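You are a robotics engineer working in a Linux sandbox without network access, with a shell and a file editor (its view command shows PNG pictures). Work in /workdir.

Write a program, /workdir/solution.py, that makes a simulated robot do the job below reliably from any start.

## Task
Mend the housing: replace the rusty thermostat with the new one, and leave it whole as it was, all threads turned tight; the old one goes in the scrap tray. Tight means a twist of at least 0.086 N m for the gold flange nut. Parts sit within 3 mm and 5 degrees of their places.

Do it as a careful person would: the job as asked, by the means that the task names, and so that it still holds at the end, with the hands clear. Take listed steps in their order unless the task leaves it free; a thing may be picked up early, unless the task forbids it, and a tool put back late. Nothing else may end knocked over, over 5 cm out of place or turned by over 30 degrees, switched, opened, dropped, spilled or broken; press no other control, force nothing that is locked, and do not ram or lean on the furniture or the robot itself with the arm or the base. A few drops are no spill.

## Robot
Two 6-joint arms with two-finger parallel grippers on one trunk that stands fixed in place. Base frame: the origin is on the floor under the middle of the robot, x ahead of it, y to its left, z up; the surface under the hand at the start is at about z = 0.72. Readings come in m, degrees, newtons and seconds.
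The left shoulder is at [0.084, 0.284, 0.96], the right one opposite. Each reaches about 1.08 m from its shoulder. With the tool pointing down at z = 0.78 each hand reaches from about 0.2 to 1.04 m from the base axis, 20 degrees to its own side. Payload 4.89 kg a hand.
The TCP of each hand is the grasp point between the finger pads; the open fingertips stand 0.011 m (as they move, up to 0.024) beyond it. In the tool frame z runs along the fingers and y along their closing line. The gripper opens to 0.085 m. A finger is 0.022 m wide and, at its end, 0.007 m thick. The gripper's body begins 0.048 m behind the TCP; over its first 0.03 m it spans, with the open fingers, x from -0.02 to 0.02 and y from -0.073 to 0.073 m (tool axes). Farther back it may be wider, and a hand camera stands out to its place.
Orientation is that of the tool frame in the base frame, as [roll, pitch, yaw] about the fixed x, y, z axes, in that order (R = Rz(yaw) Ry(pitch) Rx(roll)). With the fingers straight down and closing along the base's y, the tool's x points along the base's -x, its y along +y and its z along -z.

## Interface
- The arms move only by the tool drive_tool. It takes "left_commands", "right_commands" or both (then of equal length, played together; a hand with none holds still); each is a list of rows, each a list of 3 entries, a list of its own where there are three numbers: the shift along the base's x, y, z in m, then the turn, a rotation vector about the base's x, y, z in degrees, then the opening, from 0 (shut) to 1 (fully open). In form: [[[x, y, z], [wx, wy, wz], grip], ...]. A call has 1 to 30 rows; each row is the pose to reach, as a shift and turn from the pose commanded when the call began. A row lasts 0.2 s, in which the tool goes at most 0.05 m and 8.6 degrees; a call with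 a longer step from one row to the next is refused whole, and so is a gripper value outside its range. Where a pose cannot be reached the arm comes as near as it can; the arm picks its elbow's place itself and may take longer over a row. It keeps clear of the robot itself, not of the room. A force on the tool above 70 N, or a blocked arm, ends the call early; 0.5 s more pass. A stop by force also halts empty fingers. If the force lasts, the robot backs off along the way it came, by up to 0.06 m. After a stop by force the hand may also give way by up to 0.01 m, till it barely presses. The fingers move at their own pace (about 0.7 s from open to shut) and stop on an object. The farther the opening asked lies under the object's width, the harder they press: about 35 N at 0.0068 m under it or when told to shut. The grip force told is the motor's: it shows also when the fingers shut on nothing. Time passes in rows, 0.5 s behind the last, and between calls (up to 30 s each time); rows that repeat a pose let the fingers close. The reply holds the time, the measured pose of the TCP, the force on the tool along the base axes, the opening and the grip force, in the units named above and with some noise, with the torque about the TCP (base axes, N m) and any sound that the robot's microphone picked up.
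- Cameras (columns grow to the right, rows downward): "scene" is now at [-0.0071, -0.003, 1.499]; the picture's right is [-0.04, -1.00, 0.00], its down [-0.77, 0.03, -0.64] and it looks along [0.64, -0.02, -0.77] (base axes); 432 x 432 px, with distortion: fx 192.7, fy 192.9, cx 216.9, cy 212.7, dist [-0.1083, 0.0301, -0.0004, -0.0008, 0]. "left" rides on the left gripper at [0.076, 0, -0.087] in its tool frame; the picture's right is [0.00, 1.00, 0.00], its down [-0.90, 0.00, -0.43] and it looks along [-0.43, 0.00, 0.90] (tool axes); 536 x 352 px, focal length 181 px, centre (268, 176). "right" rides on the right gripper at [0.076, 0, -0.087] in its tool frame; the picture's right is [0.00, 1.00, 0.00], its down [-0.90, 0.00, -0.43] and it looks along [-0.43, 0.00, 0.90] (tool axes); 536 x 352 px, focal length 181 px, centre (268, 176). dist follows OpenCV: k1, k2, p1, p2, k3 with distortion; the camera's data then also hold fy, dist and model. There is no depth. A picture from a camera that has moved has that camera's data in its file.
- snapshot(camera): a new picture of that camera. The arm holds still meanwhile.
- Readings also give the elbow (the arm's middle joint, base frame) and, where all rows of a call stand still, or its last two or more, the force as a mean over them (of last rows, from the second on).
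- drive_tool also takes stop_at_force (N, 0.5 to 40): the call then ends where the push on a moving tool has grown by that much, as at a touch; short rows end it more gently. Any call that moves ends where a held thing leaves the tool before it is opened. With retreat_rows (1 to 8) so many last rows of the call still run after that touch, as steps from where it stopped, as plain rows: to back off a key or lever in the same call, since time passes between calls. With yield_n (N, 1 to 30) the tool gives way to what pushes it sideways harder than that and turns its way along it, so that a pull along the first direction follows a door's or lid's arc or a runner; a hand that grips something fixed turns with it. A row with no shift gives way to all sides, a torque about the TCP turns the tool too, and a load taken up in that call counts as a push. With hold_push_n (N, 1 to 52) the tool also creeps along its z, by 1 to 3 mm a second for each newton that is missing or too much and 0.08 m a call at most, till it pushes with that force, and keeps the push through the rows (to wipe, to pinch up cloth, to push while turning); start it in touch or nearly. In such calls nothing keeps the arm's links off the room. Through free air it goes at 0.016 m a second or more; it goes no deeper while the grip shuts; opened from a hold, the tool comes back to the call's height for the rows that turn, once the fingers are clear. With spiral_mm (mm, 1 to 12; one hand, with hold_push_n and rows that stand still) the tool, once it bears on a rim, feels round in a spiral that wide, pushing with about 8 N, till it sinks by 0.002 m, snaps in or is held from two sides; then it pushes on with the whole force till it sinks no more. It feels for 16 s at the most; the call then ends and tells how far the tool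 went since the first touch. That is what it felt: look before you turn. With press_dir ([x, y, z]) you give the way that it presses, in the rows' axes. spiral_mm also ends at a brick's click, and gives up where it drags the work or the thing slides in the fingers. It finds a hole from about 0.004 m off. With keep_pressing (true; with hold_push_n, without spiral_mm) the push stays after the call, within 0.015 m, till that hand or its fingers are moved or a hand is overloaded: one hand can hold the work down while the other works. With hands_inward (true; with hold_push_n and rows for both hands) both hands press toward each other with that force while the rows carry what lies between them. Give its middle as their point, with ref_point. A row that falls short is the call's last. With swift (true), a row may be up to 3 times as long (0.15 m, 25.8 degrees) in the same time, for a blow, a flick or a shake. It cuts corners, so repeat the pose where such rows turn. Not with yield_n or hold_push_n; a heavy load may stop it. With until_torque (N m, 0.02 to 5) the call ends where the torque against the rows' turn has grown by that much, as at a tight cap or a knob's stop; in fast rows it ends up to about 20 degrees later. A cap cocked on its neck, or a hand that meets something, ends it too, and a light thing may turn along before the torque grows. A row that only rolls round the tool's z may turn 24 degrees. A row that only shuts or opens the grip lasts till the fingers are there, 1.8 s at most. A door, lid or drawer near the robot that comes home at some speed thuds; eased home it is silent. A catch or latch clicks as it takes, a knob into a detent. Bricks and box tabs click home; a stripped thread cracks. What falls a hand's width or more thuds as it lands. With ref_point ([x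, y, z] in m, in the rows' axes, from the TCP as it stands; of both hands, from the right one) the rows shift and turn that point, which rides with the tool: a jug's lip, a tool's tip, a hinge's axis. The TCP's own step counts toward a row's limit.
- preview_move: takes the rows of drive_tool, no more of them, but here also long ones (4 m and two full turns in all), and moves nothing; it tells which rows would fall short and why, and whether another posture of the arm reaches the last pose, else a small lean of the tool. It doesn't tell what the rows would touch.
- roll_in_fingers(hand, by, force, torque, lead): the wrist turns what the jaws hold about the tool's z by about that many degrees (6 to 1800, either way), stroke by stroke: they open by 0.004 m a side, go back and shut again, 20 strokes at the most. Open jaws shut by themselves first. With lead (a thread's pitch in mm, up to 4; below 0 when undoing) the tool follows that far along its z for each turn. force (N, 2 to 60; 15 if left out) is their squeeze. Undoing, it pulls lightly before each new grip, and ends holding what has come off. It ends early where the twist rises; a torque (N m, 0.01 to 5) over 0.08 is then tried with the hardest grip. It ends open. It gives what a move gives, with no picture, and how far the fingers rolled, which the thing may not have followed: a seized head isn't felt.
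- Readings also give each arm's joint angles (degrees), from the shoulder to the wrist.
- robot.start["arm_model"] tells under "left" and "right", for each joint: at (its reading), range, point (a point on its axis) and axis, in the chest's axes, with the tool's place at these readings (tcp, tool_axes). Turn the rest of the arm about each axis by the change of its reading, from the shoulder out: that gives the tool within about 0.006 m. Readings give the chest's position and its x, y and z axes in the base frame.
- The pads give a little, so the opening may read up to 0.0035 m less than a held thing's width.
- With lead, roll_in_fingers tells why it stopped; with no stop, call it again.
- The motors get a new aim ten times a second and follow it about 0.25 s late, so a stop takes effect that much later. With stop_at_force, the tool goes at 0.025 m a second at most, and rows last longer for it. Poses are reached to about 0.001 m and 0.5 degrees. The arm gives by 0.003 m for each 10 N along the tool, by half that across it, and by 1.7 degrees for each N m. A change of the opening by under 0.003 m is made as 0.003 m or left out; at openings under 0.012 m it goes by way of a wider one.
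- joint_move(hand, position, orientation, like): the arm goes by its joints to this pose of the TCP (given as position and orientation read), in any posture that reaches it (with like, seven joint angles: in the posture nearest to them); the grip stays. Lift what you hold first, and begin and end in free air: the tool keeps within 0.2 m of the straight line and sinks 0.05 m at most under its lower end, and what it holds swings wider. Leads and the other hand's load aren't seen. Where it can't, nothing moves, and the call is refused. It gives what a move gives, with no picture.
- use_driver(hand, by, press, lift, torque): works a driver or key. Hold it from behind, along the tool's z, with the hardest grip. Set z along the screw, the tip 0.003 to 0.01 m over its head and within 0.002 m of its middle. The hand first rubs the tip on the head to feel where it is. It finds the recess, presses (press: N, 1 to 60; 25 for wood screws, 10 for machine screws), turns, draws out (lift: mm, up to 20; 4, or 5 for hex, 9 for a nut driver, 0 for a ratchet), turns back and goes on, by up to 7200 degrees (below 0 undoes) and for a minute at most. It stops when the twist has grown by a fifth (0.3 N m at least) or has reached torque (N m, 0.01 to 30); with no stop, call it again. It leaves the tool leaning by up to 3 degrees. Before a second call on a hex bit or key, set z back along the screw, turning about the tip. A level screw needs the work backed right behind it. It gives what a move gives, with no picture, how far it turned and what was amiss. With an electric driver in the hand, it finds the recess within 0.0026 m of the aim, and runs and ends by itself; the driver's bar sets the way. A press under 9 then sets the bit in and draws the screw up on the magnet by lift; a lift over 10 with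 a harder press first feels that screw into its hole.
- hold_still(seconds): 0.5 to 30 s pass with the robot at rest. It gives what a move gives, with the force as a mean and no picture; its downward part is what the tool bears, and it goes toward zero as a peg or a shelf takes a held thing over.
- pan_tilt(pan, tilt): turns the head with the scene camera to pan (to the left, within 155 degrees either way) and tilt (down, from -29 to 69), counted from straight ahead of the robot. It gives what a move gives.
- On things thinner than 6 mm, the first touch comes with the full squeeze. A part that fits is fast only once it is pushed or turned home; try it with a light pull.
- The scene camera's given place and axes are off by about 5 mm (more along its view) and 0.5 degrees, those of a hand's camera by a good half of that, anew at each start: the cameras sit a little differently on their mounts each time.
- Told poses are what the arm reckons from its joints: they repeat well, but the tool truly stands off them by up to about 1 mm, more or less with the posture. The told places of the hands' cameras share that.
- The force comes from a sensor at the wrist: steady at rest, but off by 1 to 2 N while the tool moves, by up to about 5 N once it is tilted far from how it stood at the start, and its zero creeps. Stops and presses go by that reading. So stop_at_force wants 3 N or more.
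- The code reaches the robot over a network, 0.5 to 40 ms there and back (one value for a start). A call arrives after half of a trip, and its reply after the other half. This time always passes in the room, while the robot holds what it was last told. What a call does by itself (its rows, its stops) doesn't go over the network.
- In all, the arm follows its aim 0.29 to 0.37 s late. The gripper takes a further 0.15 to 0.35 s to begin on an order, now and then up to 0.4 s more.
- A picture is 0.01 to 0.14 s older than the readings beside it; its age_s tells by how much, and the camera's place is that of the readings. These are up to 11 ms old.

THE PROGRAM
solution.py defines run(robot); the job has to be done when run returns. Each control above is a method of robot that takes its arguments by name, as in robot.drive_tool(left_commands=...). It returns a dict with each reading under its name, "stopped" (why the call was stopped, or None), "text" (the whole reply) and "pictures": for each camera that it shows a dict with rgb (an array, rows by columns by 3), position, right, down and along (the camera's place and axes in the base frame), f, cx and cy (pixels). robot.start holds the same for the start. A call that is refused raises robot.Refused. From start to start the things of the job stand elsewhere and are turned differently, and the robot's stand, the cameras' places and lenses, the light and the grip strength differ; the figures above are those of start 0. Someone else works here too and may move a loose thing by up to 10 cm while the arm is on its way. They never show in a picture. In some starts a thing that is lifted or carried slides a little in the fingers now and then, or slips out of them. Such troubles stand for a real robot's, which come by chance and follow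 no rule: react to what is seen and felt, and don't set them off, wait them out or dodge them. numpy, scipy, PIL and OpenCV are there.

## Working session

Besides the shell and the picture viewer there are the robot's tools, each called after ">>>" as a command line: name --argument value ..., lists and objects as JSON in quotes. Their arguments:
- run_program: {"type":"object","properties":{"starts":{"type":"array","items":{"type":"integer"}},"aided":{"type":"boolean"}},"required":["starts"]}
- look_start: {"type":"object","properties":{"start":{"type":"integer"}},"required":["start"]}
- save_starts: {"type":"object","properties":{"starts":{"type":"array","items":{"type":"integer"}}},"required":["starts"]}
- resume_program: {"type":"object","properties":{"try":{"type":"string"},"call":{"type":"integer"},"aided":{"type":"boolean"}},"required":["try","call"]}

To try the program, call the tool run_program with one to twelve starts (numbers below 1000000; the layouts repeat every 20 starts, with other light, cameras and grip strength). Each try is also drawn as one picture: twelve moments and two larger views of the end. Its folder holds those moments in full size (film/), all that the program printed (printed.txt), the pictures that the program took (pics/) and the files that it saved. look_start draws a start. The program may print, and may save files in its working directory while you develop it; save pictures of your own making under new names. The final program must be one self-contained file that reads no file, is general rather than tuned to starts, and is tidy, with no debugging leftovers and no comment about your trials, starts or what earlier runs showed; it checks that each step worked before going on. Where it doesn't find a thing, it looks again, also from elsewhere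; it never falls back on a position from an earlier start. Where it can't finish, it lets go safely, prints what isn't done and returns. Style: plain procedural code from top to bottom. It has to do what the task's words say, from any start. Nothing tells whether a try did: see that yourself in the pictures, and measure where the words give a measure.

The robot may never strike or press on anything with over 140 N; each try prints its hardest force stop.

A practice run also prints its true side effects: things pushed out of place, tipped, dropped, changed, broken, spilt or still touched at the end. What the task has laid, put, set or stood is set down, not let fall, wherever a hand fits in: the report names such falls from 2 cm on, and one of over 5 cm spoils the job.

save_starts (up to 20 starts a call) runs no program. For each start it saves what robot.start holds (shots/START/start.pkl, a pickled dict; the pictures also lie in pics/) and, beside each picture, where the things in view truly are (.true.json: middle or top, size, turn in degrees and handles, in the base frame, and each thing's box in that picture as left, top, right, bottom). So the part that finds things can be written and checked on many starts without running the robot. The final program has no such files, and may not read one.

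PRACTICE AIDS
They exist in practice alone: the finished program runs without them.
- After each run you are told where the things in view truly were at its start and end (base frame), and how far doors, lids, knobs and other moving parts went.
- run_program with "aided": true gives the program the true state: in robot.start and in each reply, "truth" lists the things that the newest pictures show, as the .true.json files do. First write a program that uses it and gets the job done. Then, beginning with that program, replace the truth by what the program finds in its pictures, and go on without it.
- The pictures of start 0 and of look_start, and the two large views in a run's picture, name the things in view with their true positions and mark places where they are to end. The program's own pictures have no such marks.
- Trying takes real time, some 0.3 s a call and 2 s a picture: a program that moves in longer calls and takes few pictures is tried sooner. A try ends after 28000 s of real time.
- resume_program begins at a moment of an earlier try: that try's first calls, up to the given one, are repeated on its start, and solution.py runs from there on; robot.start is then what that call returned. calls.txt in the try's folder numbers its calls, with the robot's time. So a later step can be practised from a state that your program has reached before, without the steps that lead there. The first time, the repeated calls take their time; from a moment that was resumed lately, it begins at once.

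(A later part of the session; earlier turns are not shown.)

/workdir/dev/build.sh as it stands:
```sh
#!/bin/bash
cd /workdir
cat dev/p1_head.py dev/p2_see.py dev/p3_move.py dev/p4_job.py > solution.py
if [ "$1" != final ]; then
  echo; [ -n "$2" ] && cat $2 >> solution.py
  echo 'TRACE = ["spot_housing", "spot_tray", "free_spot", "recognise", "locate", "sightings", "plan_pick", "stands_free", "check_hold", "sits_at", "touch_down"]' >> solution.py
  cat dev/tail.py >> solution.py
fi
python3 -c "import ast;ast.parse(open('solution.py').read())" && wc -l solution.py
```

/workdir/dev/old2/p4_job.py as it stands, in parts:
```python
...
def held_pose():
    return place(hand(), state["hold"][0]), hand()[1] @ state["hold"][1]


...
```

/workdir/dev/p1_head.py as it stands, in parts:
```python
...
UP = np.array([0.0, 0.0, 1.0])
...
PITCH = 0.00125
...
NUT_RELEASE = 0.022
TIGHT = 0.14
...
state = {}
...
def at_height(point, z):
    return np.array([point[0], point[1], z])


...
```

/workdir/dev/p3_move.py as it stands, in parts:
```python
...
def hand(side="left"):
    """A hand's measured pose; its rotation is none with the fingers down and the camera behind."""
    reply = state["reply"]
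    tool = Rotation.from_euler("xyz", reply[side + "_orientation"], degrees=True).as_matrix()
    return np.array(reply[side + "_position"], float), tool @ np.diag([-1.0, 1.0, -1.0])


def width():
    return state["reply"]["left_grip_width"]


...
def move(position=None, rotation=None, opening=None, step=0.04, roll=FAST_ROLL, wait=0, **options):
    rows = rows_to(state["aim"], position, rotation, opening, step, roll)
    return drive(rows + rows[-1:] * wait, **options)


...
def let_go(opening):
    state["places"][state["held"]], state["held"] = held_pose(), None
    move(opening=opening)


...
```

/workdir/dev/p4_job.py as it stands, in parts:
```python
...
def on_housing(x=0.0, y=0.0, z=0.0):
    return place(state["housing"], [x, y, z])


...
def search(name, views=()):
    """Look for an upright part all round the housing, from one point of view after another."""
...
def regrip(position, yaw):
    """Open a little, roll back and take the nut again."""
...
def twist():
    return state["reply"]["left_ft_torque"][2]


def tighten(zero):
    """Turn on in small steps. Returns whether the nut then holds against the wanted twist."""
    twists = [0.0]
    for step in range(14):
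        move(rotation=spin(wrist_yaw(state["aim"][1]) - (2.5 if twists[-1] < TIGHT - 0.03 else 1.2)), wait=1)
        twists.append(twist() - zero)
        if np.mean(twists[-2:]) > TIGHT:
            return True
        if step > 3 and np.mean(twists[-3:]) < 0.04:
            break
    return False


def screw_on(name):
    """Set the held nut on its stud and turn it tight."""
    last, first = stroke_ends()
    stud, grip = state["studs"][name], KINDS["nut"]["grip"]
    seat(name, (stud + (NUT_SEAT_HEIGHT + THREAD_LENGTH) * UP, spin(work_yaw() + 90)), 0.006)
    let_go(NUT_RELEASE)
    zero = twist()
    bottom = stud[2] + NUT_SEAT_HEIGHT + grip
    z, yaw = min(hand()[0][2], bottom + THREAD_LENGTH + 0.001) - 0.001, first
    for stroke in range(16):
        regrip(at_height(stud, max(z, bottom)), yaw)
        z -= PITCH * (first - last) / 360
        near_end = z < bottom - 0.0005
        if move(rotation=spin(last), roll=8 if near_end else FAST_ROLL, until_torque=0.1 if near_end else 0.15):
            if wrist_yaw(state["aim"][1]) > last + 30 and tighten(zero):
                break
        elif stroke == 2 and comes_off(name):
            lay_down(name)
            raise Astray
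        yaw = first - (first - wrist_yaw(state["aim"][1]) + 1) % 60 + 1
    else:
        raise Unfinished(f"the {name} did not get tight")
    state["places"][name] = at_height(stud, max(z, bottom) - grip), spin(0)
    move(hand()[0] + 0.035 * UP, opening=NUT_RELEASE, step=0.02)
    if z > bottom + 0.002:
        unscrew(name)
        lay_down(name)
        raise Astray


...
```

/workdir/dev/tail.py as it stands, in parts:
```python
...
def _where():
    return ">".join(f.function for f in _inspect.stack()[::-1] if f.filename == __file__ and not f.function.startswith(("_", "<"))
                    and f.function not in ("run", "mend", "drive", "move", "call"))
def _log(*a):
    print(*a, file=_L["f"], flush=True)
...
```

```bash
cd /workdir; grep -n -E "screw_on" runs/018_start118/log.txt | cut -c1-200 | sed -n 1,110p | sed 's/handle>screw_on//'
```

```text
199:#159 t347.5 >seat>carry>travel [0.7037, 0.0421, 0.8465] y-45.0  F [-1.1, 0.0, 0.4] Tz 0.0 w 0.0128 g 22.7  
201:#160 t348.3 >seat>touch [0.7036, 0.0421, 0.8466] y-45.0  F [-1.1, -0.2, 0.4] Tz 0.0 w 0.0128 g 22.4  
202:#161 t350.2 >seat>touch>lower [0.704, 0.0417, 0.8285] y-45.0  F [-0.6, -0.2, 1.1] Tz 0.01 w 0.0128 g 23.1 STOP stopped in row 6 (left hand): force; the commanded pose now lies on th
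203:#162 t351.5 >let_go [0.704, 0.0417, 0.8285] y-45.0  F [-0.4, -0.4, 0.7] Tz 0.0 w 0.0224 g 0.0  
204:#163 t354.3 >regrip [0.7041, 0.0419, 0.8277] y75.1  F [-1.1, 0.3, 0.5] Tz 0.01 w 0.0128 g 22.5  
205:#164 t357.9  [0.7041, 0.042, 0.8269] y-164.9  F [-0.1, 0.0, -2.2] Tz 0.0 w 0.0128 g 22.6  
206:#165 t363.4 >regrip [0.7039, 0.0418, 0.8278] y75.0  F [-1.3, 0.5, 3.1] Tz 0.01 w 0.0128 g 22.5  
207:#166 t366.2  [0.7039, 0.0417, 0.827] y-164.9  F [-0.7, -0.9, -0.1] Tz 0.01 w 0.0128 g 23.1  
208:#167 t371.1 >regrip [0.7038, 0.0417, 0.8262] y74.9  F [-0.4, 0.1, 0.3] Tz 0.01 w 0.0128 g 22.9  
209:#168 t373.9  [0.7041, 0.0421, 0.8256] y-165.0  F [-0.2, -0.4, 0.3] Tz 0.02 w 0.0128 g 23.4  
210:#169 t375.0 >comes_off [0.7041, 0.0421, 0.8256] y-165.0  F [0.2, -0.8, -7.9] Tz -0.01 w 0.0128 g 22.9  
211:#170 t376.7 >comes_off [0.7041, 0.0421, 0.8256] y-165.0  F [-0.7, -0.3, 0.2] Tz 0.0 w 0.0128 g 23.1  
212:#171 t382.2 >regrip [0.7039, 0.0419, 0.8262] y75.1  F [-0.7, 0.5, 3.0] Tz 0.0 w 0.0128 g 22.6  
213:#172 t385.1  [0.7039, 0.0421, 0.8255] y-165.0  F [-0.3, 0.1, 0.6] Tz 0.01 w 0.0128 g 22.6  
214:#173 t389.8 >regrip [0.7042, 0.0418, 0.8246] y75.0  F [-1.9, 0.4, 0.4] Tz 0.0 w 0.0128 g 23.2  
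215:#174 t392.6  [0.7039, 0.0419, 0.8234] y-165.1  F [0.0, 0.1, 0.3] Tz 0.01 w 0.0132 g 23.5  
216:#175 t397.2 >regrip [0.7038, 0.0415, 0.8233] y75.2  F [-0.2, 0.2, -0.5] Tz -0.01 w 0.0128 g 23.0  
217:#176 t401.0  [0.7045, 0.0421, 0.8226] y-165.1  F [-0.8, -1.0, -3.0] Tz -0.01 w 0.0128 g 22.1  
218:#177 t406.5 >regrip [0.704, 0.0419, 0.8235] y75.1  F [-1.1, -0.4, 2.6] Tz 0.02 w 0.0128 g 22.8  
219:#178 t409.4  [0.7039, 0.0418, 0.8227] y-165.0  F [0.1, -0.6, 0.0] Tz 0.02 w 0.0128 g 22.6  
220:#179 t413.8 >regrip [0.7039, 0.0416, 0.8219] y74.9  F [-1.0, 0.0, 0.3] Tz 0.01 w 0.0128 g 22.7  
221:#180 t417.5  [0.7041, 0.0421, 0.8212] y-164.9  F [-0.6, -1.0, -1.8] Tz -0.01 w 0.0128 g 22.9  
222:#181 t423.2 >regrip [0.7039, 0.0418, 0.8223] y75.1  F [-1.3, 0.5, 2.9] Tz 0.0 w 0.0128 g 23.1  
223:#182 t429.9  [0.7042, 0.042, 0.8215] y-164.9  F [-0.6, -0.4, 0.1] Tz 0.06 w 0.0128 g 22.7  
224:#183 t434.4 >regrip [0.7042, 0.0418, 0.8217] y74.8  F [-0.7, 0.6, 0.6] Tz 0.03 w 0.0132 g 22.8  
225:#184 t435.4  [0.7041, 0.0418, 0.8217] y68.4  F [-0.3, 0.3, 0.3] Tz -0.1 w 0.0132 g 22.6 STOP stopped in row 3 (left hand): the torque grew by the amount asked; the commanded pose is
226:#185 t436.6 >tighten [0.7041, 0.0418, 0.8217] y65.9  F [-0.4, -0.8, 0.3] Tz 0.05 w 0.0132 g 23.5  
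227:#186 t437.7 >tighten [0.7041, 0.0418, 0.8217] y63.5  F [-0.5, -0.6, 0.0] Tz 0.1 w 0.0132 g 23.0  
228:#187 t438.7 >tighten [0.7041, 0.0419, 0.8217] y61.0  F [-0.5, 0.2, 0.3] Tz 0.09 w 0.0132 g 22.9  
229:#188 t439.8 >tighten [0.7041, 0.0419, 0.8217] y58.6  F [0.2, -0.3, 0.0] Tz 0.11 w 0.0132 g 22.3  
230:#189 t440.8 >tighten [0.7041, 0.0419, 0.8217] y56.2  F [-0.3, -0.6, -0.3] Tz 0.16 w 0.0132 g 23.3  
231:#190 t441.9 >tighten [0.7041, 0.0419, 0.8217] y54.9  F [-0.3, 0.2, 0.8] Tz 0.19 w 0.0132 g 23.0  
232:#191 t443.5  [0.7038, 0.042, 0.8569] y54.4  F [-0.5, -0.6, 0.3] Tz -0.01 w 0.0224 g 0.0  
248:#202 t464.7 >seat>carry>travel [0.774, 0.1126, 0.8459] y-45.2  F [-0.7, 0.0, 0.3] Tz -0.01 w 0.0128 g 22.4  
250:#203 t465.5 >seat>touch [0.7741, 0.1124, 0.8457] y-45.2  F [-0.5, 0.0, 0.1] Tz 0.0 w 0.0128 g 22.7  
251:#204 t467.4 >seat>touch>lower [0.7749, 0.1124, 0.8286] y-45.2  F [-0.2, -0.2, 1.0] Tz 0.01 w 0.0128 g 22.8 STOP stopped in row 6 (left hand): force; the commanded pose now lies on t
252:#205 t468.6 >let_go [0.7749, 0.1124, 0.8287] y-45.2  F [-0.2, -0.4, 0.9] Tz 0.02 w 0.0224 g 0.0  
253:#206 t471.5 >regrip [0.7747, 0.1125, 0.8278] y75.0  F [-0.7, 0.5, 0.8] Tz -0.01 w 0.0128 g 22.7  
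254:#207 t474.1  [0.7746, 0.1127, 0.8266] y-164.9  F [0.4, 0.2, 0.5] Tz 0.0 w 0.0128 g 22.6  
255:#208 t478.8 >regrip [0.7746, 0.1127, 0.8266] y75.2  F [-1.3, 0.4, 0.8] Tz 0.01 w 0.0128 g 23.3  
256:#209 t482.5  [0.7745, 0.1127, 0.826] y-165.0  F [-0.4, -0.2, -1.8] Tz 0.0 w 0.0128 g 22.2  
257:#210 t487.3 >regrip [0.7746, 0.1127, 0.827] y75.2  F [-2.1, 0.2, 0.0] Tz -0.02 w 0.0128 g 22.8  
258:#211 t490.2  [0.7747, 0.1128, 0.8261] y-164.9  F [-0.7, 0.1, 0.3] Tz 0.01 w 0.0128 g 23.2  
259:#212 t491.2 >comes_off [0.7747, 0.1128, 0.8261] y-164.8  F [-0.1, -0.5, -7.5] Tz -0.01 w 0.0128 g 22.9  
260:#213 t492.1 >comes_off [0.7747, 0.1128, 0.8261] y-164.8  F [-2.1, 0.2, 0.2] Tz -0.01 w 0.0128 g 22.9  
261:#214 t496.7 >regrip [0.7745, 0.1124, 0.8259] y75.2  F [-1.1, 0.2, 0.5] Tz 0.0 w 0.0128 g 22.7  
262:#215 t499.6  [0.7751, 0.1127, 0.8254] y-164.9  F [-0.1, -0.1, 0.5] Tz 0.01 w 0.0128 g 22.4  
263:#216 t504.9 >regrip [0.7747, 0.1125, 0.8258] y75.3  F [-0.5, -0.2, 2.8] Tz -0.01 w 0.0128 g 23.0  
264:#217 t507.8  [0.775, 0.1128, 0.825] y-165.2  F [-0.1, 0.0, 0.6] Tz 0.0 w 0.0128 g 23.3  
265:#218 t512.6 >regrip [0.7748, 0.1129, 0.8239] y74.9  F [-0.4, -0.1, 0.4] Tz 0.0 w 0.0128 g 22.5  
266:#219 t515.5  [0.7744, 0.1127, 0.8232] y-165.0  F [-1.1, 0.0, -0.5] Tz 0.01 w 0.0128 g 23.0  
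267:#220 t520.2 >regrip [0.7746, 0.1126, 0.8229] y75.2  F [-0.3, -0.1, 0.7] Tz 0.01 w 0.0128 g 22.9  
268:#221 t524.0  [0.7747, 0.1127, 0.8217] y-165.0  F [-0.7, -0.6, -1.8] Tz -0.03 w 0.0128 g 23.5  
269:#222 t529.6 >regrip [0.7745, 0.1126, 0.8225] y75.2  F [-1.3, -0.5, 3.1] Tz 0.02 w 0.0128 g 23.3  
270:#223 t532.4  [0.7747, 0.1128, 0.8216] y-165.1  F [-0.3, -0.5, 0.7] Tz 0.0 w 0.0128 g 22.6  
271:#224 t537.4 >regrip [0.7745, 0.1129, 0.821] y75.2  F [-0.9, 0.0, 1.0] Tz 0.01 w 0.0128 g 22.6  
272:#225 t545.4  [0.7746, 0.1127, 0.8202] y-164.8  F [-0.2, -1.1, -1.8] Tz 0.0 w 0.0128 g 22.7  
273:#226 t550.7 >regrip [0.7747, 0.1122, 0.8223] y75.2  F [-1.2, 0.0, 2.5] Tz 0.03 w 0.0128 g 22.3  
274:#227 t551.8  [0.7746, 0.1122, 0.8222] y65.5  F [-0.2, 0.0, 1.3] Tz -0.15 w 0.0132 g 22.5 STOP stopped in row 3 (left hand): the torque grew by the amount asked; the commanded pose i
275:#228 t553.0 >tighten [0.7746, 0.1122, 0.8222] y63.2  F [-0.1, 0.3, 0.9] Tz 0.06 w 0.0132 g 22.7  
276:#229 t554.1 >tighten [0.7746, 0.1122, 0.8222] y60.8  F [-0.7, -0.6, 1.1] Tz 0.14 w 0.0132 g 22.6  
277:#230 t555.1 >tighten [0.7746, 0.1123, 0.8222] y59.7  F [-0.7, -0.5, 1.0] Tz 0.14 w 0.0132 g 22.9  
278:#231 t556.2 >tighten [0.7746, 0.1123, 0.8222] y58.8  F [-0.8, -0.5, 1.1] Tz 0.16 w 0.0132 g 22.8  
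279:#232 t557.2 >tighten [0.7746, 0.1123, 0.8222] y57.5  F [-0.4, 0.1, 1.2] Tz 0.12 w 0.0132 g 23.1  
280:#233 t558.3 >tighten [0.7746, 0.1123, 0.8222] y55.1  F [-0.8, 0.0, 0.7] Tz 0.19 w 0.0136 g 22.9  
281:#234 t559.3 >tighten [0.7746, 0.1123, 0.8222] y53.8  F [-0.5, -0.1, 0.7] Tz 0.13 w 0.0136 g 23.0  
282:#235 t560.4 >tighten [0.7746, 0.1123, 0.8222] y51.3  F [-0.4, 0.4, 1.2] Tz 0.13 w 0.014 g 22.3  
283:#236 t561.4 >tighten [0.7746, 0.1123, 0.8222] y48.7  F [-0.8, -0.2, 0.4] Tz 0.15 w 0.014 g 22.4  
284:#237 t562.5 >tighten [0.7746, 0.1124, 0.8222] y47.3  F [-1.0, 0.1, 0.2] Tz 0.12 w 0.014 g 22.7  
285:#238 t563.5 >tighten [0.7746, 0.1124, 0.8222] y44.9  F [-1.1, -0.8, 0.4] Tz 0.14 w 0.0144 g 22.9  
286:#239 t564.5 >tighten [0.7746, 0.1124, 0.8222] y43.9  F [-0.6, -0.5, 0.6] Tz 0.13 w 0.0144 g 23.3  
287:#240 t565.6 >tighten [0.7746, 0.1124, 0.8222] y41.3  F [0.4, -0.3, 0.2] Tz 0.07 w 0.0144 g 22.8  
288:#241 t566.7 >tighten [0.7746, 0.1124, 0.8221] y38.9  F [-0.6, -0.4, 0.4] Tz 0.08 w 0.0148 g 22.5  
289:#242 t568.5 >regrip [0.7746, 0.1124, 0.8221] y38.4  F [-0.7, 0.2, 3.3] Tz 0.01 w 0.0148 g 23.1  
290:#243 t569.5  [0.7745, 0.1125, 0.8218] y34.2  F [-0.4, -0.5, 0.6] Tz -0.03 w 0.0148 g 22.6 STOP stopped in row 3 (left hand): the torque grew by the amount asked; the commanded pose 
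291:#244 t570.7 >tighten [0.7745, 0.1125, 0.8218] y32.2  F [-0.7, -0.5, 0.9] Tz 0.08 w 0.0148 g 23.3  
292:#245 t571.7 >tighten [0.7744, 0.1126, 0.8218] y29.6  F [-0.3, -0.2, 0.4] Tz 0.06 w 0.0148 g 22.6  
293:#246 t572.8 >tighten [0.7745, 0.1126, 0.8218] y27.3  F [-0.8, 0.2, 0.5] Tz 0.07 w 0.0148 g 22.4  
294:#247 t573.8 >tighten [0.7744, 0.1126, 0.8218] y24.6  F [-1.0, -0.1, 1.7] Tz 0.05 w 0.0148 g 22.1  
295:#248 t574.9 >tighten [0.7744, 0.1126, 0.8218] y22.2  F [-1.1, 0.0, 0.7] Tz -0.03 w 0.0148 g 22.5  
296:#249 t576.7 >regrip [0.7744, 0.1126, 0.8218] y22.2  F [-1.2, 0.0, 0.5] Tz -0.03 w 0.0148 g 22.4  
297:#250 t578.2  [0.7745, 0.1127, 0.8217] y-3.2  F [-0.2, -0.5, 0.2] Tz 0.05 w 0.0132 g 22.7 STOP stopped in row 5 (left hand): the torque grew by the amount asked; the commanded pose i
298:#251 t579.5 >tighten [0.7745, 0.1127, 0.8217] y-5.0  F [-0.7, -0.2, 0.7] Tz 0.16 w 0.0132 g 22.1  
299:#252 t580.5 >tighten [0.7745, 0.1127, 0.8217] y-6.3  F [-0.3, -0.3, 0.8] Tz 0.19 w 0.0136 g 22.6  
300:#253 t582.2  [0.7741, 0.1129, 0.8564] y-6.4  F [-0.2, -1.1, 0.0] Tz -0.01 w 0.0228 g 0.0  
```

```bash
cd /workdir; python3 - <<'E'
import re,glob,numpy as np
# noise of Tz in free air, per run
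for d in sorted(glob.glob('runs/01[78]_*')):
    v=[];g=[]
    for l in open(d+'/log.txt'):
        m=re.search(r'Tz (-?[\d.]+) w ([\d.]+) g (-?[\d.]+)',l)
        if m and ('look_from' in l or 'locate' in l or 'overview' in l): v.append(float(m[1]))
        if m and 'regrip' in l: g.append(float(m[3]))
    v=np.array(v); print(d, len(v), 'mean %.3f sd %.3f'%(v.mean(), v.std()), 'first/last %.3f %.3f'%(v[:10].mean(), v[-10:].mean()), 'grip %.0f'%np.median(g))
E
```

```text
runs/017_start100 25 mean 0.007 sd 0.012 first/last 0.003 0.011 grip 21
runs/017_start101 30 mean 0.026 sd 0.013 first/last 0.017 0.031 grip 40
runs/017_start102 27 mean -0.011 sd 0.011 first/last -0.014 -0.006 grip 33
runs/017_start103 25 mean 0.011 sd 0.014 first/last 0.005 0.018 grip 29
runs/017_start104 24 mean 0.007 sd 0.011 first/last 0.006 0.009 grip 29
runs/017_start105 29 mean -0.009 sd 0.012 first/last -0.011 -0.005 grip 34
runs/017_start106 25 mean -0.006 sd 0.013 first/last -0.009 0.000 grip 38
runs/017_start107 24 mean 0.014 sd 0.010 first/last 0.013 0.015 grip 43
runs/017_start108 27 mean 0.008 sd 0.010 first/last 0.008 0.008 grip 28
runs/017_start109 6 mean -0.010 sd 0.012 first/last -0.010 -0.010 grip 25
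runs/017_start110 27 mean 0.004 sd 0.012 first/last -0.005 0.011 grip 21
runs/017_start111 28 mean 0.011 sd 0.008 first/last 0.008 0.015 grip 32
runs/018_start109 25 mean -0.014 sd 0.015 first/last -0.008 -0.017 grip 25
runs/018_start112 24 mean -0.017 sd 0.013 first/last -0.009 -0.021 grip 22
runs/018_start113 28 mean 0.029 sd 0.016 first/last 0.026 0.033 grip 37
runs/018_start114 26 mean -0.002 sd 0.012 first/last 0.001 -0.005 grip 30
runs/018_start115 25 mean -0.010 sd 0.011 first/last -0.006 -0.014 grip 40
runs/018_start116 39 mean -0.003 sd 0.014 first/last -0.010 0.005 grip 28
runs/018_start117 24 mean -0.003 sd 0.011 first/last -0.003 -0.004 grip 22
runs/018_start118 24 mean 0.004 sd 0.013 first/last 0.002 0.005 grip 23
runs/018_start119 38 mean 0.010 sd 0.010 first/last 0.009 0.011 grip 27
runs/018_start120 24 mean 0.004 sd 0.013 first/last -0.001 0.011 grip 36
runs/018_start121 32 mean 0.016 sd 0.012 first/last 0.014 0.018 grip 36
runs/018_start122 25 mean 0.015 sd 0.013 first/last 0.009 0.024 grip 40
```

```bash
cd /workdir; for r in 018_start120 018_start113; do echo == $r; grep -n -E "fit|lift_out|END" runs/$r/log.txt | cut -c1-175 | sed 's/handle>//' | sed -n 1,75p; done
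```

```text
== 018_start120
96:#83 t224.9 lift_out>travel [0.7397, 0.0771, 0.8797] y-44.8  F [-0.1, 0.3, -0.6] Tz -0.01 w 0.052 g 0.0  
97:#84 t225.9 lift_out>take [0.7395, 0.0772, 0.8511] y-44.8  F [0.6, 0.2, 0.3] Tz 0.02 w 0.052 g 0.1  
98:#85 t227.4 lift_out>take>lower [0.7399, 0.0772, 0.8351] y-44.8  F [0.8, 0.2, 0.3] Tz 0.0 w 0.052 g 0.1  
99:#86 t229.5 lift_out>take>shut_on [0.7399, 0.0772, 0.8352] y-44.8  F [0.6, 0.5, 0.4] Tz 0.0 w 0.0328 g 35.8  
100:#87 t230.6 lift_out>lift>lift [0.7397, 0.0769, 0.8384] y-44.8  F [0.4, 0.4, -0.8] Tz -0.01 w 0.0328 g 35.8  
101:#88 t232.7 lift_out>lift>lift [0.7394, 0.0771, 0.875] y-44.8  F [0.4, 0.2, -1.2] Tz -0.01 w 0.0328 g 36.1  
114:#98 t249.9 lift_out>travel [0.7399, 0.0768, 0.88] y-44.8  F [0.4, 0.3, -0.7] Tz -0.01 w 0.03 g 0.1  
115:#99 t252.1 lift_out>travel>lower [0.7393, 0.0768, 0.8506] y-44.8  F [0.6, 0.3, 0.2] Tz 0.0 w 0.03 g 0.1  
116:#100 t253.0 lift_out>take [0.7396, 0.0767, 0.8311] y-44.8  F [0.2, -0.4, 0.4] Tz 0.01 w 0.03 g 0.2  
117:#101 t254.5 lift_out>take>lower [0.7391, 0.0767, 0.8149] y-44.8  F [0.2, -0.1, 0.6] Tz 0.01 w 0.03 g 0.0  
118:#102 t255.9 lift_out>take>shut_on [0.7391, 0.0767, 0.8151] y-44.8  F [0.2, -0.1, 0.7] Tz 0.01 w 0.014 g 35.3  
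119:#103 t257.0 lift_out>lift>lift [0.7393, 0.0766, 0.8188] y-44.8  F [0.6, 0.1, -0.6] Tz 0.01 w 0.014 g 36.1  
120:#104 t260.4 lift_out>lift>lift [0.7397, 0.0767, 0.8865] y-44.8  F [0.5, -0.1, -0.9] Tz -0.01 w 0.014 g 35.9  
143:#120 t291.9 fit>seat>carry>travel [0.7392, 0.0769, 0.8869] y14.8  F [0.3, 0.2, -0.8] Tz -0.01 w 0.014 g 35.8  
145:#121 t292.8 fit>seat>touch [0.7393, 0.0772, 0.8871] y14.8  F [0.5, 0.3, -0.9] Tz -0.01 w 0.014 g 35.8  
146:#122 t297.4 fit>seat>touch>lower [0.7395, 0.0772, 0.8169] y14.8  F [0.7, 0.5, -1.0] Tz 0.0 w 0.014 g 35.7 STOP stopped in row 20 (left hand): force; the commanded p
147:#123 t298.3 fit>seat [0.7396, 0.0771, 0.8209] y14.8  F [0.4, -0.1, -0.8] Tz 0.0 w 0.014 g 36.1  
149:#124 t299.1 fit>seat>touch [0.7406, 0.0772, 0.8219] y14.8  F [0.8, -0.3, -0.9] Tz -0.01 w 0.014 g 35.6  
150:#125 t300.3 fit>seat>touch>lower [0.7402, 0.0769, 0.8181] y14.8  F [0.1, -0.4, 0.0] Tz 0.02 w 0.014 g 35.5 STOP stopped in row 3 (left hand): force; the commanded p
151:#126 t301.2 fit>seat [0.7404, 0.0771, 0.8223] y14.8  F [0.2, 0.3, -0.8] Tz 0.01 w 0.014 g 36.2  
153:#127 t302.1 fit>seat>touch [0.7393, 0.0779, 0.8229] y14.8  F [0.3, -0.1, -1.0] Tz 0.0 w 0.014 g 35.9  
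154:#128 t303.3 fit>seat>touch>lower [0.7395, 0.0779, 0.817] y14.8  F [0.2, -0.5, 0.0] Tz 0.01 w 0.014 g 35.2 STOP stopped in row 3 (left hand): force; the commanded po
155:#129 t304.2 fit>seat [0.7394, 0.0778, 0.8213] y14.8  F [0.7, -0.2, -0.6] Tz -0.01 w 0.014 g 35.8  
157:#130 t305.1 fit>seat>touch [0.7386, 0.0776, 0.8218] y14.8  F [1.0, 0.3, -0.3] Tz -0.01 w 0.014 g 35.4  
158:#131 t306.3 fit>seat>touch>lower [0.7387, 0.0775, 0.8164] y14.8  F [0.2, 0.0, 0.9] Tz 0.0 w 0.014 g 36.1 STOP stopped in row 3 (left hand): force; the commanded pos
159:#132 t307.2 fit>seat [0.7386, 0.0775, 0.8201] y14.8  F [0.3, -0.3, -0.5] Tz -0.02 w 0.014 g 35.6  
161:#133 t308.1 fit>seat>touch [0.7386, 0.0767, 0.8208] y14.8  F [0.5, -0.1, -0.7] Tz -0.02 w 0.014 g 35.5  
162:#134 t309.2 fit>seat>touch>lower [0.7387, 0.0764, 0.8166] y14.8  F [0.9, 0.2, -0.5] Tz 0.01 w 0.014 g 35.4 STOP stopped in row 3 (left hand): force; the commanded p
163:#135 t310.1 fit>seat [0.7386, 0.0765, 0.821] y14.8  F [0.3, 0.1, -0.6] Tz -0.01 w 0.014 g 35.9  
165:#136 t311.0 fit>seat>touch [0.7398, 0.0756, 0.8205] y14.8  F [0.3, -0.1, -0.8] Tz 0.0 w 0.014 g 36.1  
166:#137 t312.2 fit>seat>touch>lower [0.7402, 0.0756, 0.8181] y14.8  F [0.6, 0.0, -0.1] Tz 0.0 w 0.014 g 35.5 STOP stopped in row 3 (left hand): force; the commanded po
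167:#138 t313.0 fit>seat [0.7402, 0.0753, 0.8225] y14.8  F [0.3, 0.0, -0.9] Tz 0.0 w 0.014 g 35.7  
169:#139 t313.9 fit>seat>touch [0.741, 0.0765, 0.8221] y14.8  F [0.3, -0.3, -0.7] Tz -0.03 w 0.014 g 36.1  
170:#140 t315.2 fit>seat>touch>lower [0.741, 0.0764, 0.8177] y14.8  F [0.2, 0.1, 0.4] Tz 0.02 w 0.014 g 36.8 STOP stopped in row 3 (left hand): force; the commanded pos
171:#141 t316.0 fit>seat [0.7408, 0.0764, 0.8222] y14.8  F [0.5, -0.3, -0.6] Tz -0.01 w 0.014 g 35.5  
173:#142 t316.9 fit>seat>touch [0.7407, 0.0784, 0.822] y14.8  F [0.4, 0.1, -0.6] Tz 0.01 w 0.014 g 35.8  
174:#143 t318.1 fit>seat>touch>lower [0.7408, 0.0793, 0.8183] y14.8  F [0.7, -0.7, -0.2] Tz 0.01 w 0.014 g 35.6 STOP stopped in row 3 (left hand): force; the commanded 
175:#144 t318.9 fit>seat [0.7405, 0.0792, 0.8226] y14.8  F [-0.1, -0.3, -1.0] Tz -0.01 w 0.014 g 35.6  
177:#145 t319.8 fit>seat>touch [0.7385, 0.0793, 0.8224] y14.8  F [0.4, -0.1, -0.7] Tz 0.0 w 0.014 g 35.8  
178:#146 t321.1 fit>seat>touch>lower [0.739, 0.079, 0.8181] y14.8  F [0.9, -0.4, 0.3] Tz 0.0 w 0.014 g 36.4 STOP stopped in row 4 (left hand): force; the commanded pose
179:#147 t322.0 fit>seat [0.7387, 0.0791, 0.8218] y14.8  F [0.8, 0.1, -0.7] Tz -0.02 w 0.014 g 35.9  
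181:#148 t322.9 fit>seat>touch [0.737, 0.0767, 0.822] y14.8  F [0.7, 0.4, -0.9] Tz -0.01 w 0.014 g 35.7  
182:#149 t324.2 fit>seat>touch>lower [0.7378, 0.077, 0.8146] y14.9  F [3.3, 0.1, -0.8] Tz 0.03 w 0.014 g 35.8 STOP stopped in row 3 (left hand): force; the commanded po
183:#150 t325.5 fit>release>release>let_go [0.7368, 0.0767, 0.8146] y14.8  F [1.0, 0.2, 0.0] Tz 0.01 w 0.0296 g 0.1  
184:#151 t326.6 fit>release>release [0.7376, 0.0771, 0.8499] y14.9  F [0.8, -0.2, 0.2] Tz -0.01 w 0.0296 g 0.0  
185:#152 t327.9 fit>sits_at>look_from>travel [0.7396, 0.0775, 0.8504] y5.0  F [0.2, 0.3, -0.3] Tz 0.01 w 0.0296 g 0.1  
186:#153 PIC v013 fit>sits_at>look_from>look held=None 
187:#154 t329.8 fit>sits_at>look_from>travel [0.7395, 0.0773, 0.8504] y-94.8  F [0.6, -0.3, -0.2] Tz 0.0 w 0.0296 g 0.1  
188:#155 PIC v014 fit>sits_at>look_from>look held=None 
205:#166 t350.8 fit>seat>carry>travel [0.7386, 0.0768, 0.876] y-45.1  F [0.0, 0.1, -0.7] Tz 0.01 w 0.0328 g 35.8  
206:#167 PIC v017 fit>seat>check_hold>look held=outlet 
208:#168 t351.8 fit>seat>touch [0.7395, 0.0772, 0.876] y-45.1  F [0.6, 0.2, -0.7] Tz 0.0 w 0.0328 g 35.5  
209:#169 t355.0 fit>seat>touch>lower [0.7398, 0.0766, 0.8357] y-45.1  F [0.8, 0.0, 0.7] Tz 0.03 w 0.0328 g 34.8 STOP stopped in row 12 (left hand): force; the commanded
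210:#170 t356.3 fit>release>release>let_go [0.7397, 0.0766, 0.8357] y-45.1  F [0.4, 0.3, 0.6] Tz 0.02 w 0.0492 g 0.0  
211:#171 t357.6 fit>release>release [0.7393, 0.0768, 0.8804] y-45.1  F [0.2, -0.2, -0.3] Tz 0.0 w 0.0492 g 0.0  
212:#172 t359.2 fit>sits_at>look_from>travel [0.7392, 0.0767, 0.8799] y5.0  F [-0.1, 0.3, 0.5] Tz 0.01 w 0.0488 g 0.1  
213:#173 PIC v018 fit>sits_at>look_from>look held=None 
214:#174 t361.2 fit>sits_at>look_from>travel [0.7392, 0.0767, 0.8801] y-95.0  F [0.7, 0.0, 0.2] Tz 0.0 w 0.0492 g 0.1  
215:#175 PIC v019 fit>sits_at>look_from>look held=None 
317:END {'mount': array([-1.551 ,  1.4702, -3.8418, -0.0879,  0.2581, -0.0454]), 'bench': np.float64(0.7201), 'studs': {'first nut': array([0.7041, 0.0415, 0.7201]), 'second n
== 018_start113
97:#83 t218.8 lift_out>travel [0.6336, 0.0413, 0.8804] y-45.3  F [-0.1, -0.2, -0.2] Tz 0.03 w 0.0521 g 0.0  
98:#84 t219.9 lift_out>take [0.6338, 0.0414, 0.8516] y-45.3  F [0.2, -1.0, 0.9] Tz 0.05 w 0.0521 g 0.0  
99:#85 t221.3 lift_out>take>lower [0.6337, 0.0412, 0.8357] y-45.3  F [0.3, -0.3, 0.7] Tz 0.04 w 0.0521 g 0.0  
100:#86 t222.8 lift_out>take>shut_on [0.6336, 0.0413, 0.8357] y-45.3  F [0.0, -0.2, 0.9] Tz 0.03 w 0.0328 g 36.6  
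101:#87 t223.8 lift_out>lift>lift [0.6337, 0.0415, 0.8389] y-45.3  F [0.1, 0.1, 0.0] Tz 0.02 w 0.0328 g 36.7  
102:#88 t225.9 lift_out>lift>lift [0.6334, 0.0414, 0.8762] y-45.3  F [0.4, 0.2, -0.5] Tz -0.01 w 0.0328 g 36.5  
115:#98 t245.6 lift_out>travel [0.6331, 0.0416, 0.8807] y-45.2  F [0.3, -0.2, 0.1] Tz 0.01 w 0.03 g 0.0  
116:#99 t247.8 lift_out>travel>lower [0.6331, 0.0414, 0.8507] y-45.2  F [-0.6, -0.4, 0.5] Tz 0.05 w 0.03 g 0.0  
117:#100 t248.7 lift_out>take [0.6331, 0.0412, 0.8319] y-45.2  F [-0.1, -0.7, 0.8] Tz 0.05 w 0.03 g 0.1  
118:#101 t250.1 lift_out>take>lower [0.633, 0.0412, 0.8153] y-45.2  F [0.2, 0.3, 1.5] Tz 0.03 w 0.03 g 0.0  
119:#102 t251.6 lift_out>take>shut_on [0.6329, 0.0412, 0.8153] y-45.2  F [-0.4, -0.3, 1.3] Tz 0.03 w 0.0141 g 36.7  
120:#103 t252.7 lift_out>lift>lift [0.6331, 0.0411, 0.8196] y-45.2  F [-0.1, -0.9, 0.2] Tz 0.02 w 0.0141 g 36.2  
121:#104 t256.0 lift_out>lift>lift [0.6329, 0.0413, 0.8869] y-45.2  F [0.0, -0.8, 0.0] Tz 0.01 w 0.0141 g 36.2  
144:#120 t287.5 fit>seat>carry>travel [0.6333, 0.0415, 0.8863] y14.6  F [-0.1, -0.3, 0.2] Tz 0.01 w 0.0141 g 36.9  
146:#121 t288.3 fit>seat>touch [0.6334, 0.0417, 0.8864] y14.6  F [-0.1, -0.1, -0.1] Tz 0.01 w 0.0141 g 37.0  
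147:#122 t292.9 fit>seat>touch>lower [0.6337, 0.0415, 0.8173] y14.6  F [-0.3, 0.1, -0.9] Tz 0.03 w 0.0141 g 36.8 STOP stopped in row 20 (left hand): force; the commande
148:#123 t293.8 fit>seat [0.6336, 0.0413, 0.8219] y14.6  F [0.5, -0.2, -0.8] Tz 0.01 w 0.0141 g 36.6  
150:#124 t294.6 fit>seat>touch [0.6346, 0.0423, 0.8214] y14.6  F [0.3, 0.0, -0.5] Tz 0.01 w 0.0141 g 36.8  
151:#125 t295.8 fit>seat>touch>lower [0.6345, 0.042, 0.818] y14.6  F [0.4, -0.1, -0.8] Tz 0.02 w 0.0141 g 37.1 STOP stopped in row 3 (left hand): force; the commanded p
152:#126 t296.6 fit>seat [0.6344, 0.0419, 0.8227] y14.6  F [-0.2, -0.2, -0.6] Tz 0.02 w 0.0141 g 37.0  
154:#127 t297.5 fit>seat>touch [0.6335, 0.043, 0.8224] y14.6  F [0.3, -0.4, 0.0] Tz 0.02 w 0.0141 g 37.0  
155:#128 t298.8 fit>seat>touch>lower [0.633, 0.0423, 0.8166] y14.6  F [-0.7, -0.5, -0.3] Tz 0.02 w 0.0141 g 36.6 STOP stopped in row 3 (left hand): force; the commanded
156:#129 t299.7 fit>seat [0.6332, 0.0424, 0.821] y14.6  F [-0.4, 0.6, -0.6] Tz 0.02 w 0.0141 g 37.1  
158:#130 t300.5 fit>seat>touch [0.6323, 0.0424, 0.8207] y14.6  F [-0.2, -0.1, -0.3] Tz 0.02 w 0.0141 g 36.9  
159:#131 t301.9 fit>seat>touch>lower [0.6326, 0.0426, 0.8148] y14.6  F [0.9, 0.0, 1.1] Tz 0.03 w 0.0141 g 37.0 STOP stopped in row 3 (left hand): force; the commanded p
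160:#132 t303.2 fit>release>release>let_go [0.6325, 0.0426, 0.8148] y14.6  F [0.3, 0.3, 0.2] Tz 0.04 w 0.0296 g 0.1  
161:#133 t304.2 fit>release>release [0.6321, 0.0422, 0.8495] y14.6  F [0.3, -0.3, 0.3] Tz 0.01 w 0.0296 g 0.0  
162:#134 t305.5 fit>sits_at>look_from>travel [0.6328, 0.0413, 0.8506] y4.7  F [-0.2, -0.6, -0.2] Tz 0.01 w 0.0296 g 0.0  
163:#135 PIC v013 fit>sits_at>look_from>look held=None 
164:#136 t307.4 fit>sits_at>look_from>travel [0.6332, 0.0413, 0.8504] y-95.2  F [0.2, -0.6, 0.6] Tz 0.0 w 0.0296 g 0.2  
165:#137 PIC v014 fit>sits_at>look_from>look held=None 
250:#201 t490.3 fit>seat>carry>travel [0.633, 0.0417, 0.876] y-45.2  F [-0.2, -0.3, -0.6] Tz 0.02 w 0.0328 g 36.8  
251:#202 PIC v037 fit>seat>check_hold>look held=outlet 
253:#203 t491.2 fit>seat>touch [0.6327, 0.0414, 0.8757] y-45.2  F [-0.1, -0.3, -0.5] Tz 0.02 w 0.0328 g 36.7  
254:#204 t494.4 fit>seat>touch>lower [0.6326, 0.041, 0.8356] y-45.2  F [0.3, 0.1, 0.8] Tz 0.04 w 0.0328 g 36.6 STOP stopped in row 12 (left hand): force; the commanded 
255:#205 t495.8 fit>release>release>let_go [0.6326, 0.041, 0.8356] y-45.2  F [0.1, -0.2, 0.4] Tz 0.04 w 0.0487 g 0.1  
256:#206 t497.1 fit>release>release [0.6324, 0.0411, 0.8806] y-45.2  F [0.1, -0.5, -0.4] Tz 0.0 w 0.0491 g 0.1  
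257:#207 t498.7 fit>sits_at>look_from>travel [0.6326, 0.0411, 0.8806] y5.0  F [0.1, 0.0, 0.5] Tz 0.03 w 0.0487 g 0.1  
258:#208 PIC v038 fit>sits_at>look_from>look held=None 
259:#209 t500.6 fit>sits_at>look_from>travel [0.6322, 0.0414, 0.8804] y-95.0  F [-0.2, 0.0, 0.2] Tz 0.01 w 0.0491 g 0.1  
260:#210 PIC v039 fit>sits_at>look_from>look held=None 
365:END {'mount': array([-0.2476,  5.607 ,  1.4827, -0.1866, -0.0766, -0.0644]), 'bench': np.float64(0.7205), 'studs': {'first nut': array([0.5977, 0.0065, 0.7205]), 'second n
```

```bash
cd /workdir; mkdir -p dev/old4; cp dev/p?_*.py dev/old4/; python3 - <<'E'
p='dev/p4_job.py'; s=open(p).read()
s=s.replace('''        if np.mean(twists[-2:]) > TIGHT:
            return True
''','''        if np.mean(twists[-2:]) > TIGHT or np.mean(twists[-5:]) > TIGHT - 0.02:
            return True
''')
s=s.replace('''    let_go(NUT_RELEASE)
    zero = twist()
    bottom''','''    let_go(NUT_RELEASE)
    idle = [twist()]
    bottom''')
s=s.replace('''        regrip(at_height(stud, max(z, bottom)), yaw)
        z -= PITCH''','''        regrip(at_height(stud, max(z, bottom)), yaw)
        idle.append(twist())
        z -= PITCH''')
s=s.replace('tighten(zero):\n                break','tighten(np.median(idle)):\n                break')
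open(p,'w').write(s)
E
diff dev/old4/p4_job.py dev/p4_job.py
cat > dev/drops3.py <<'E'


# ---- practice only: let parts fall just over their seats
_rng = {"g": None, "done": set()}
_plain_drive = drive
def drive(rows, **options):
    if _rng["g"] is None:
        _rng["g"] = np.random.default_rng(int(abs(hand()[0][0]) * 1e4 + abs(hand("right")[0][1]) * 1e7))
    g, name, w = _rng["g"], state["held"], _where()
    dz = rows[-1][0][2] - state["aim"][0][2]
    going_up = name and dz > 0.012 and ("lift_out" in w or w.endswith("unscrew"))
    going_down = name and dz < -0.012 and "seat>touch>lower" in w
    if (going_up or going_down) and (name, going_up) not in _rng["done"]:
        _rng["done"].add((name, going_up))
        if g.random() < 0.45:
            i = int(g.integers(0, max(len(rows) - (2 if going_down else 0), 1)))
            _plain_drive(rows[:i + 1], **options)
            _log("   DROP", name, "up" if going_up else "down", "at", held_pose()[0] - on_housing())
            state["places"][name], state["held"] = held_pose(), None
            move(opening=width() + 0.008)
            move(hand()[0] + 0.06 * UP, step=0.02)
            move(opening=0.0)
            raise Astray
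    return _plain_drive(rows, **options)
E
dev/build.sh dev dev/drops3.py
```

```text
551c551
<         if np.mean(twists[-2:]) > TIGHT:
---
>         if np.mean(twists[-2:]) > TIGHT or np.mean(twists[-5:]) > TIGHT - 0.02:
564c564
<     zero = twist()
---
>     idle = [twist()]
568a569
>         idle.append(twist())
572c573
<             if wrist_yaw(state["aim"][1]) > last + 30 and tighten(zero):
---
>             if wrist_yaw(state["aim"][1]) > last + 30 and tighten(np.median(idle)):

1472 solution.py
```

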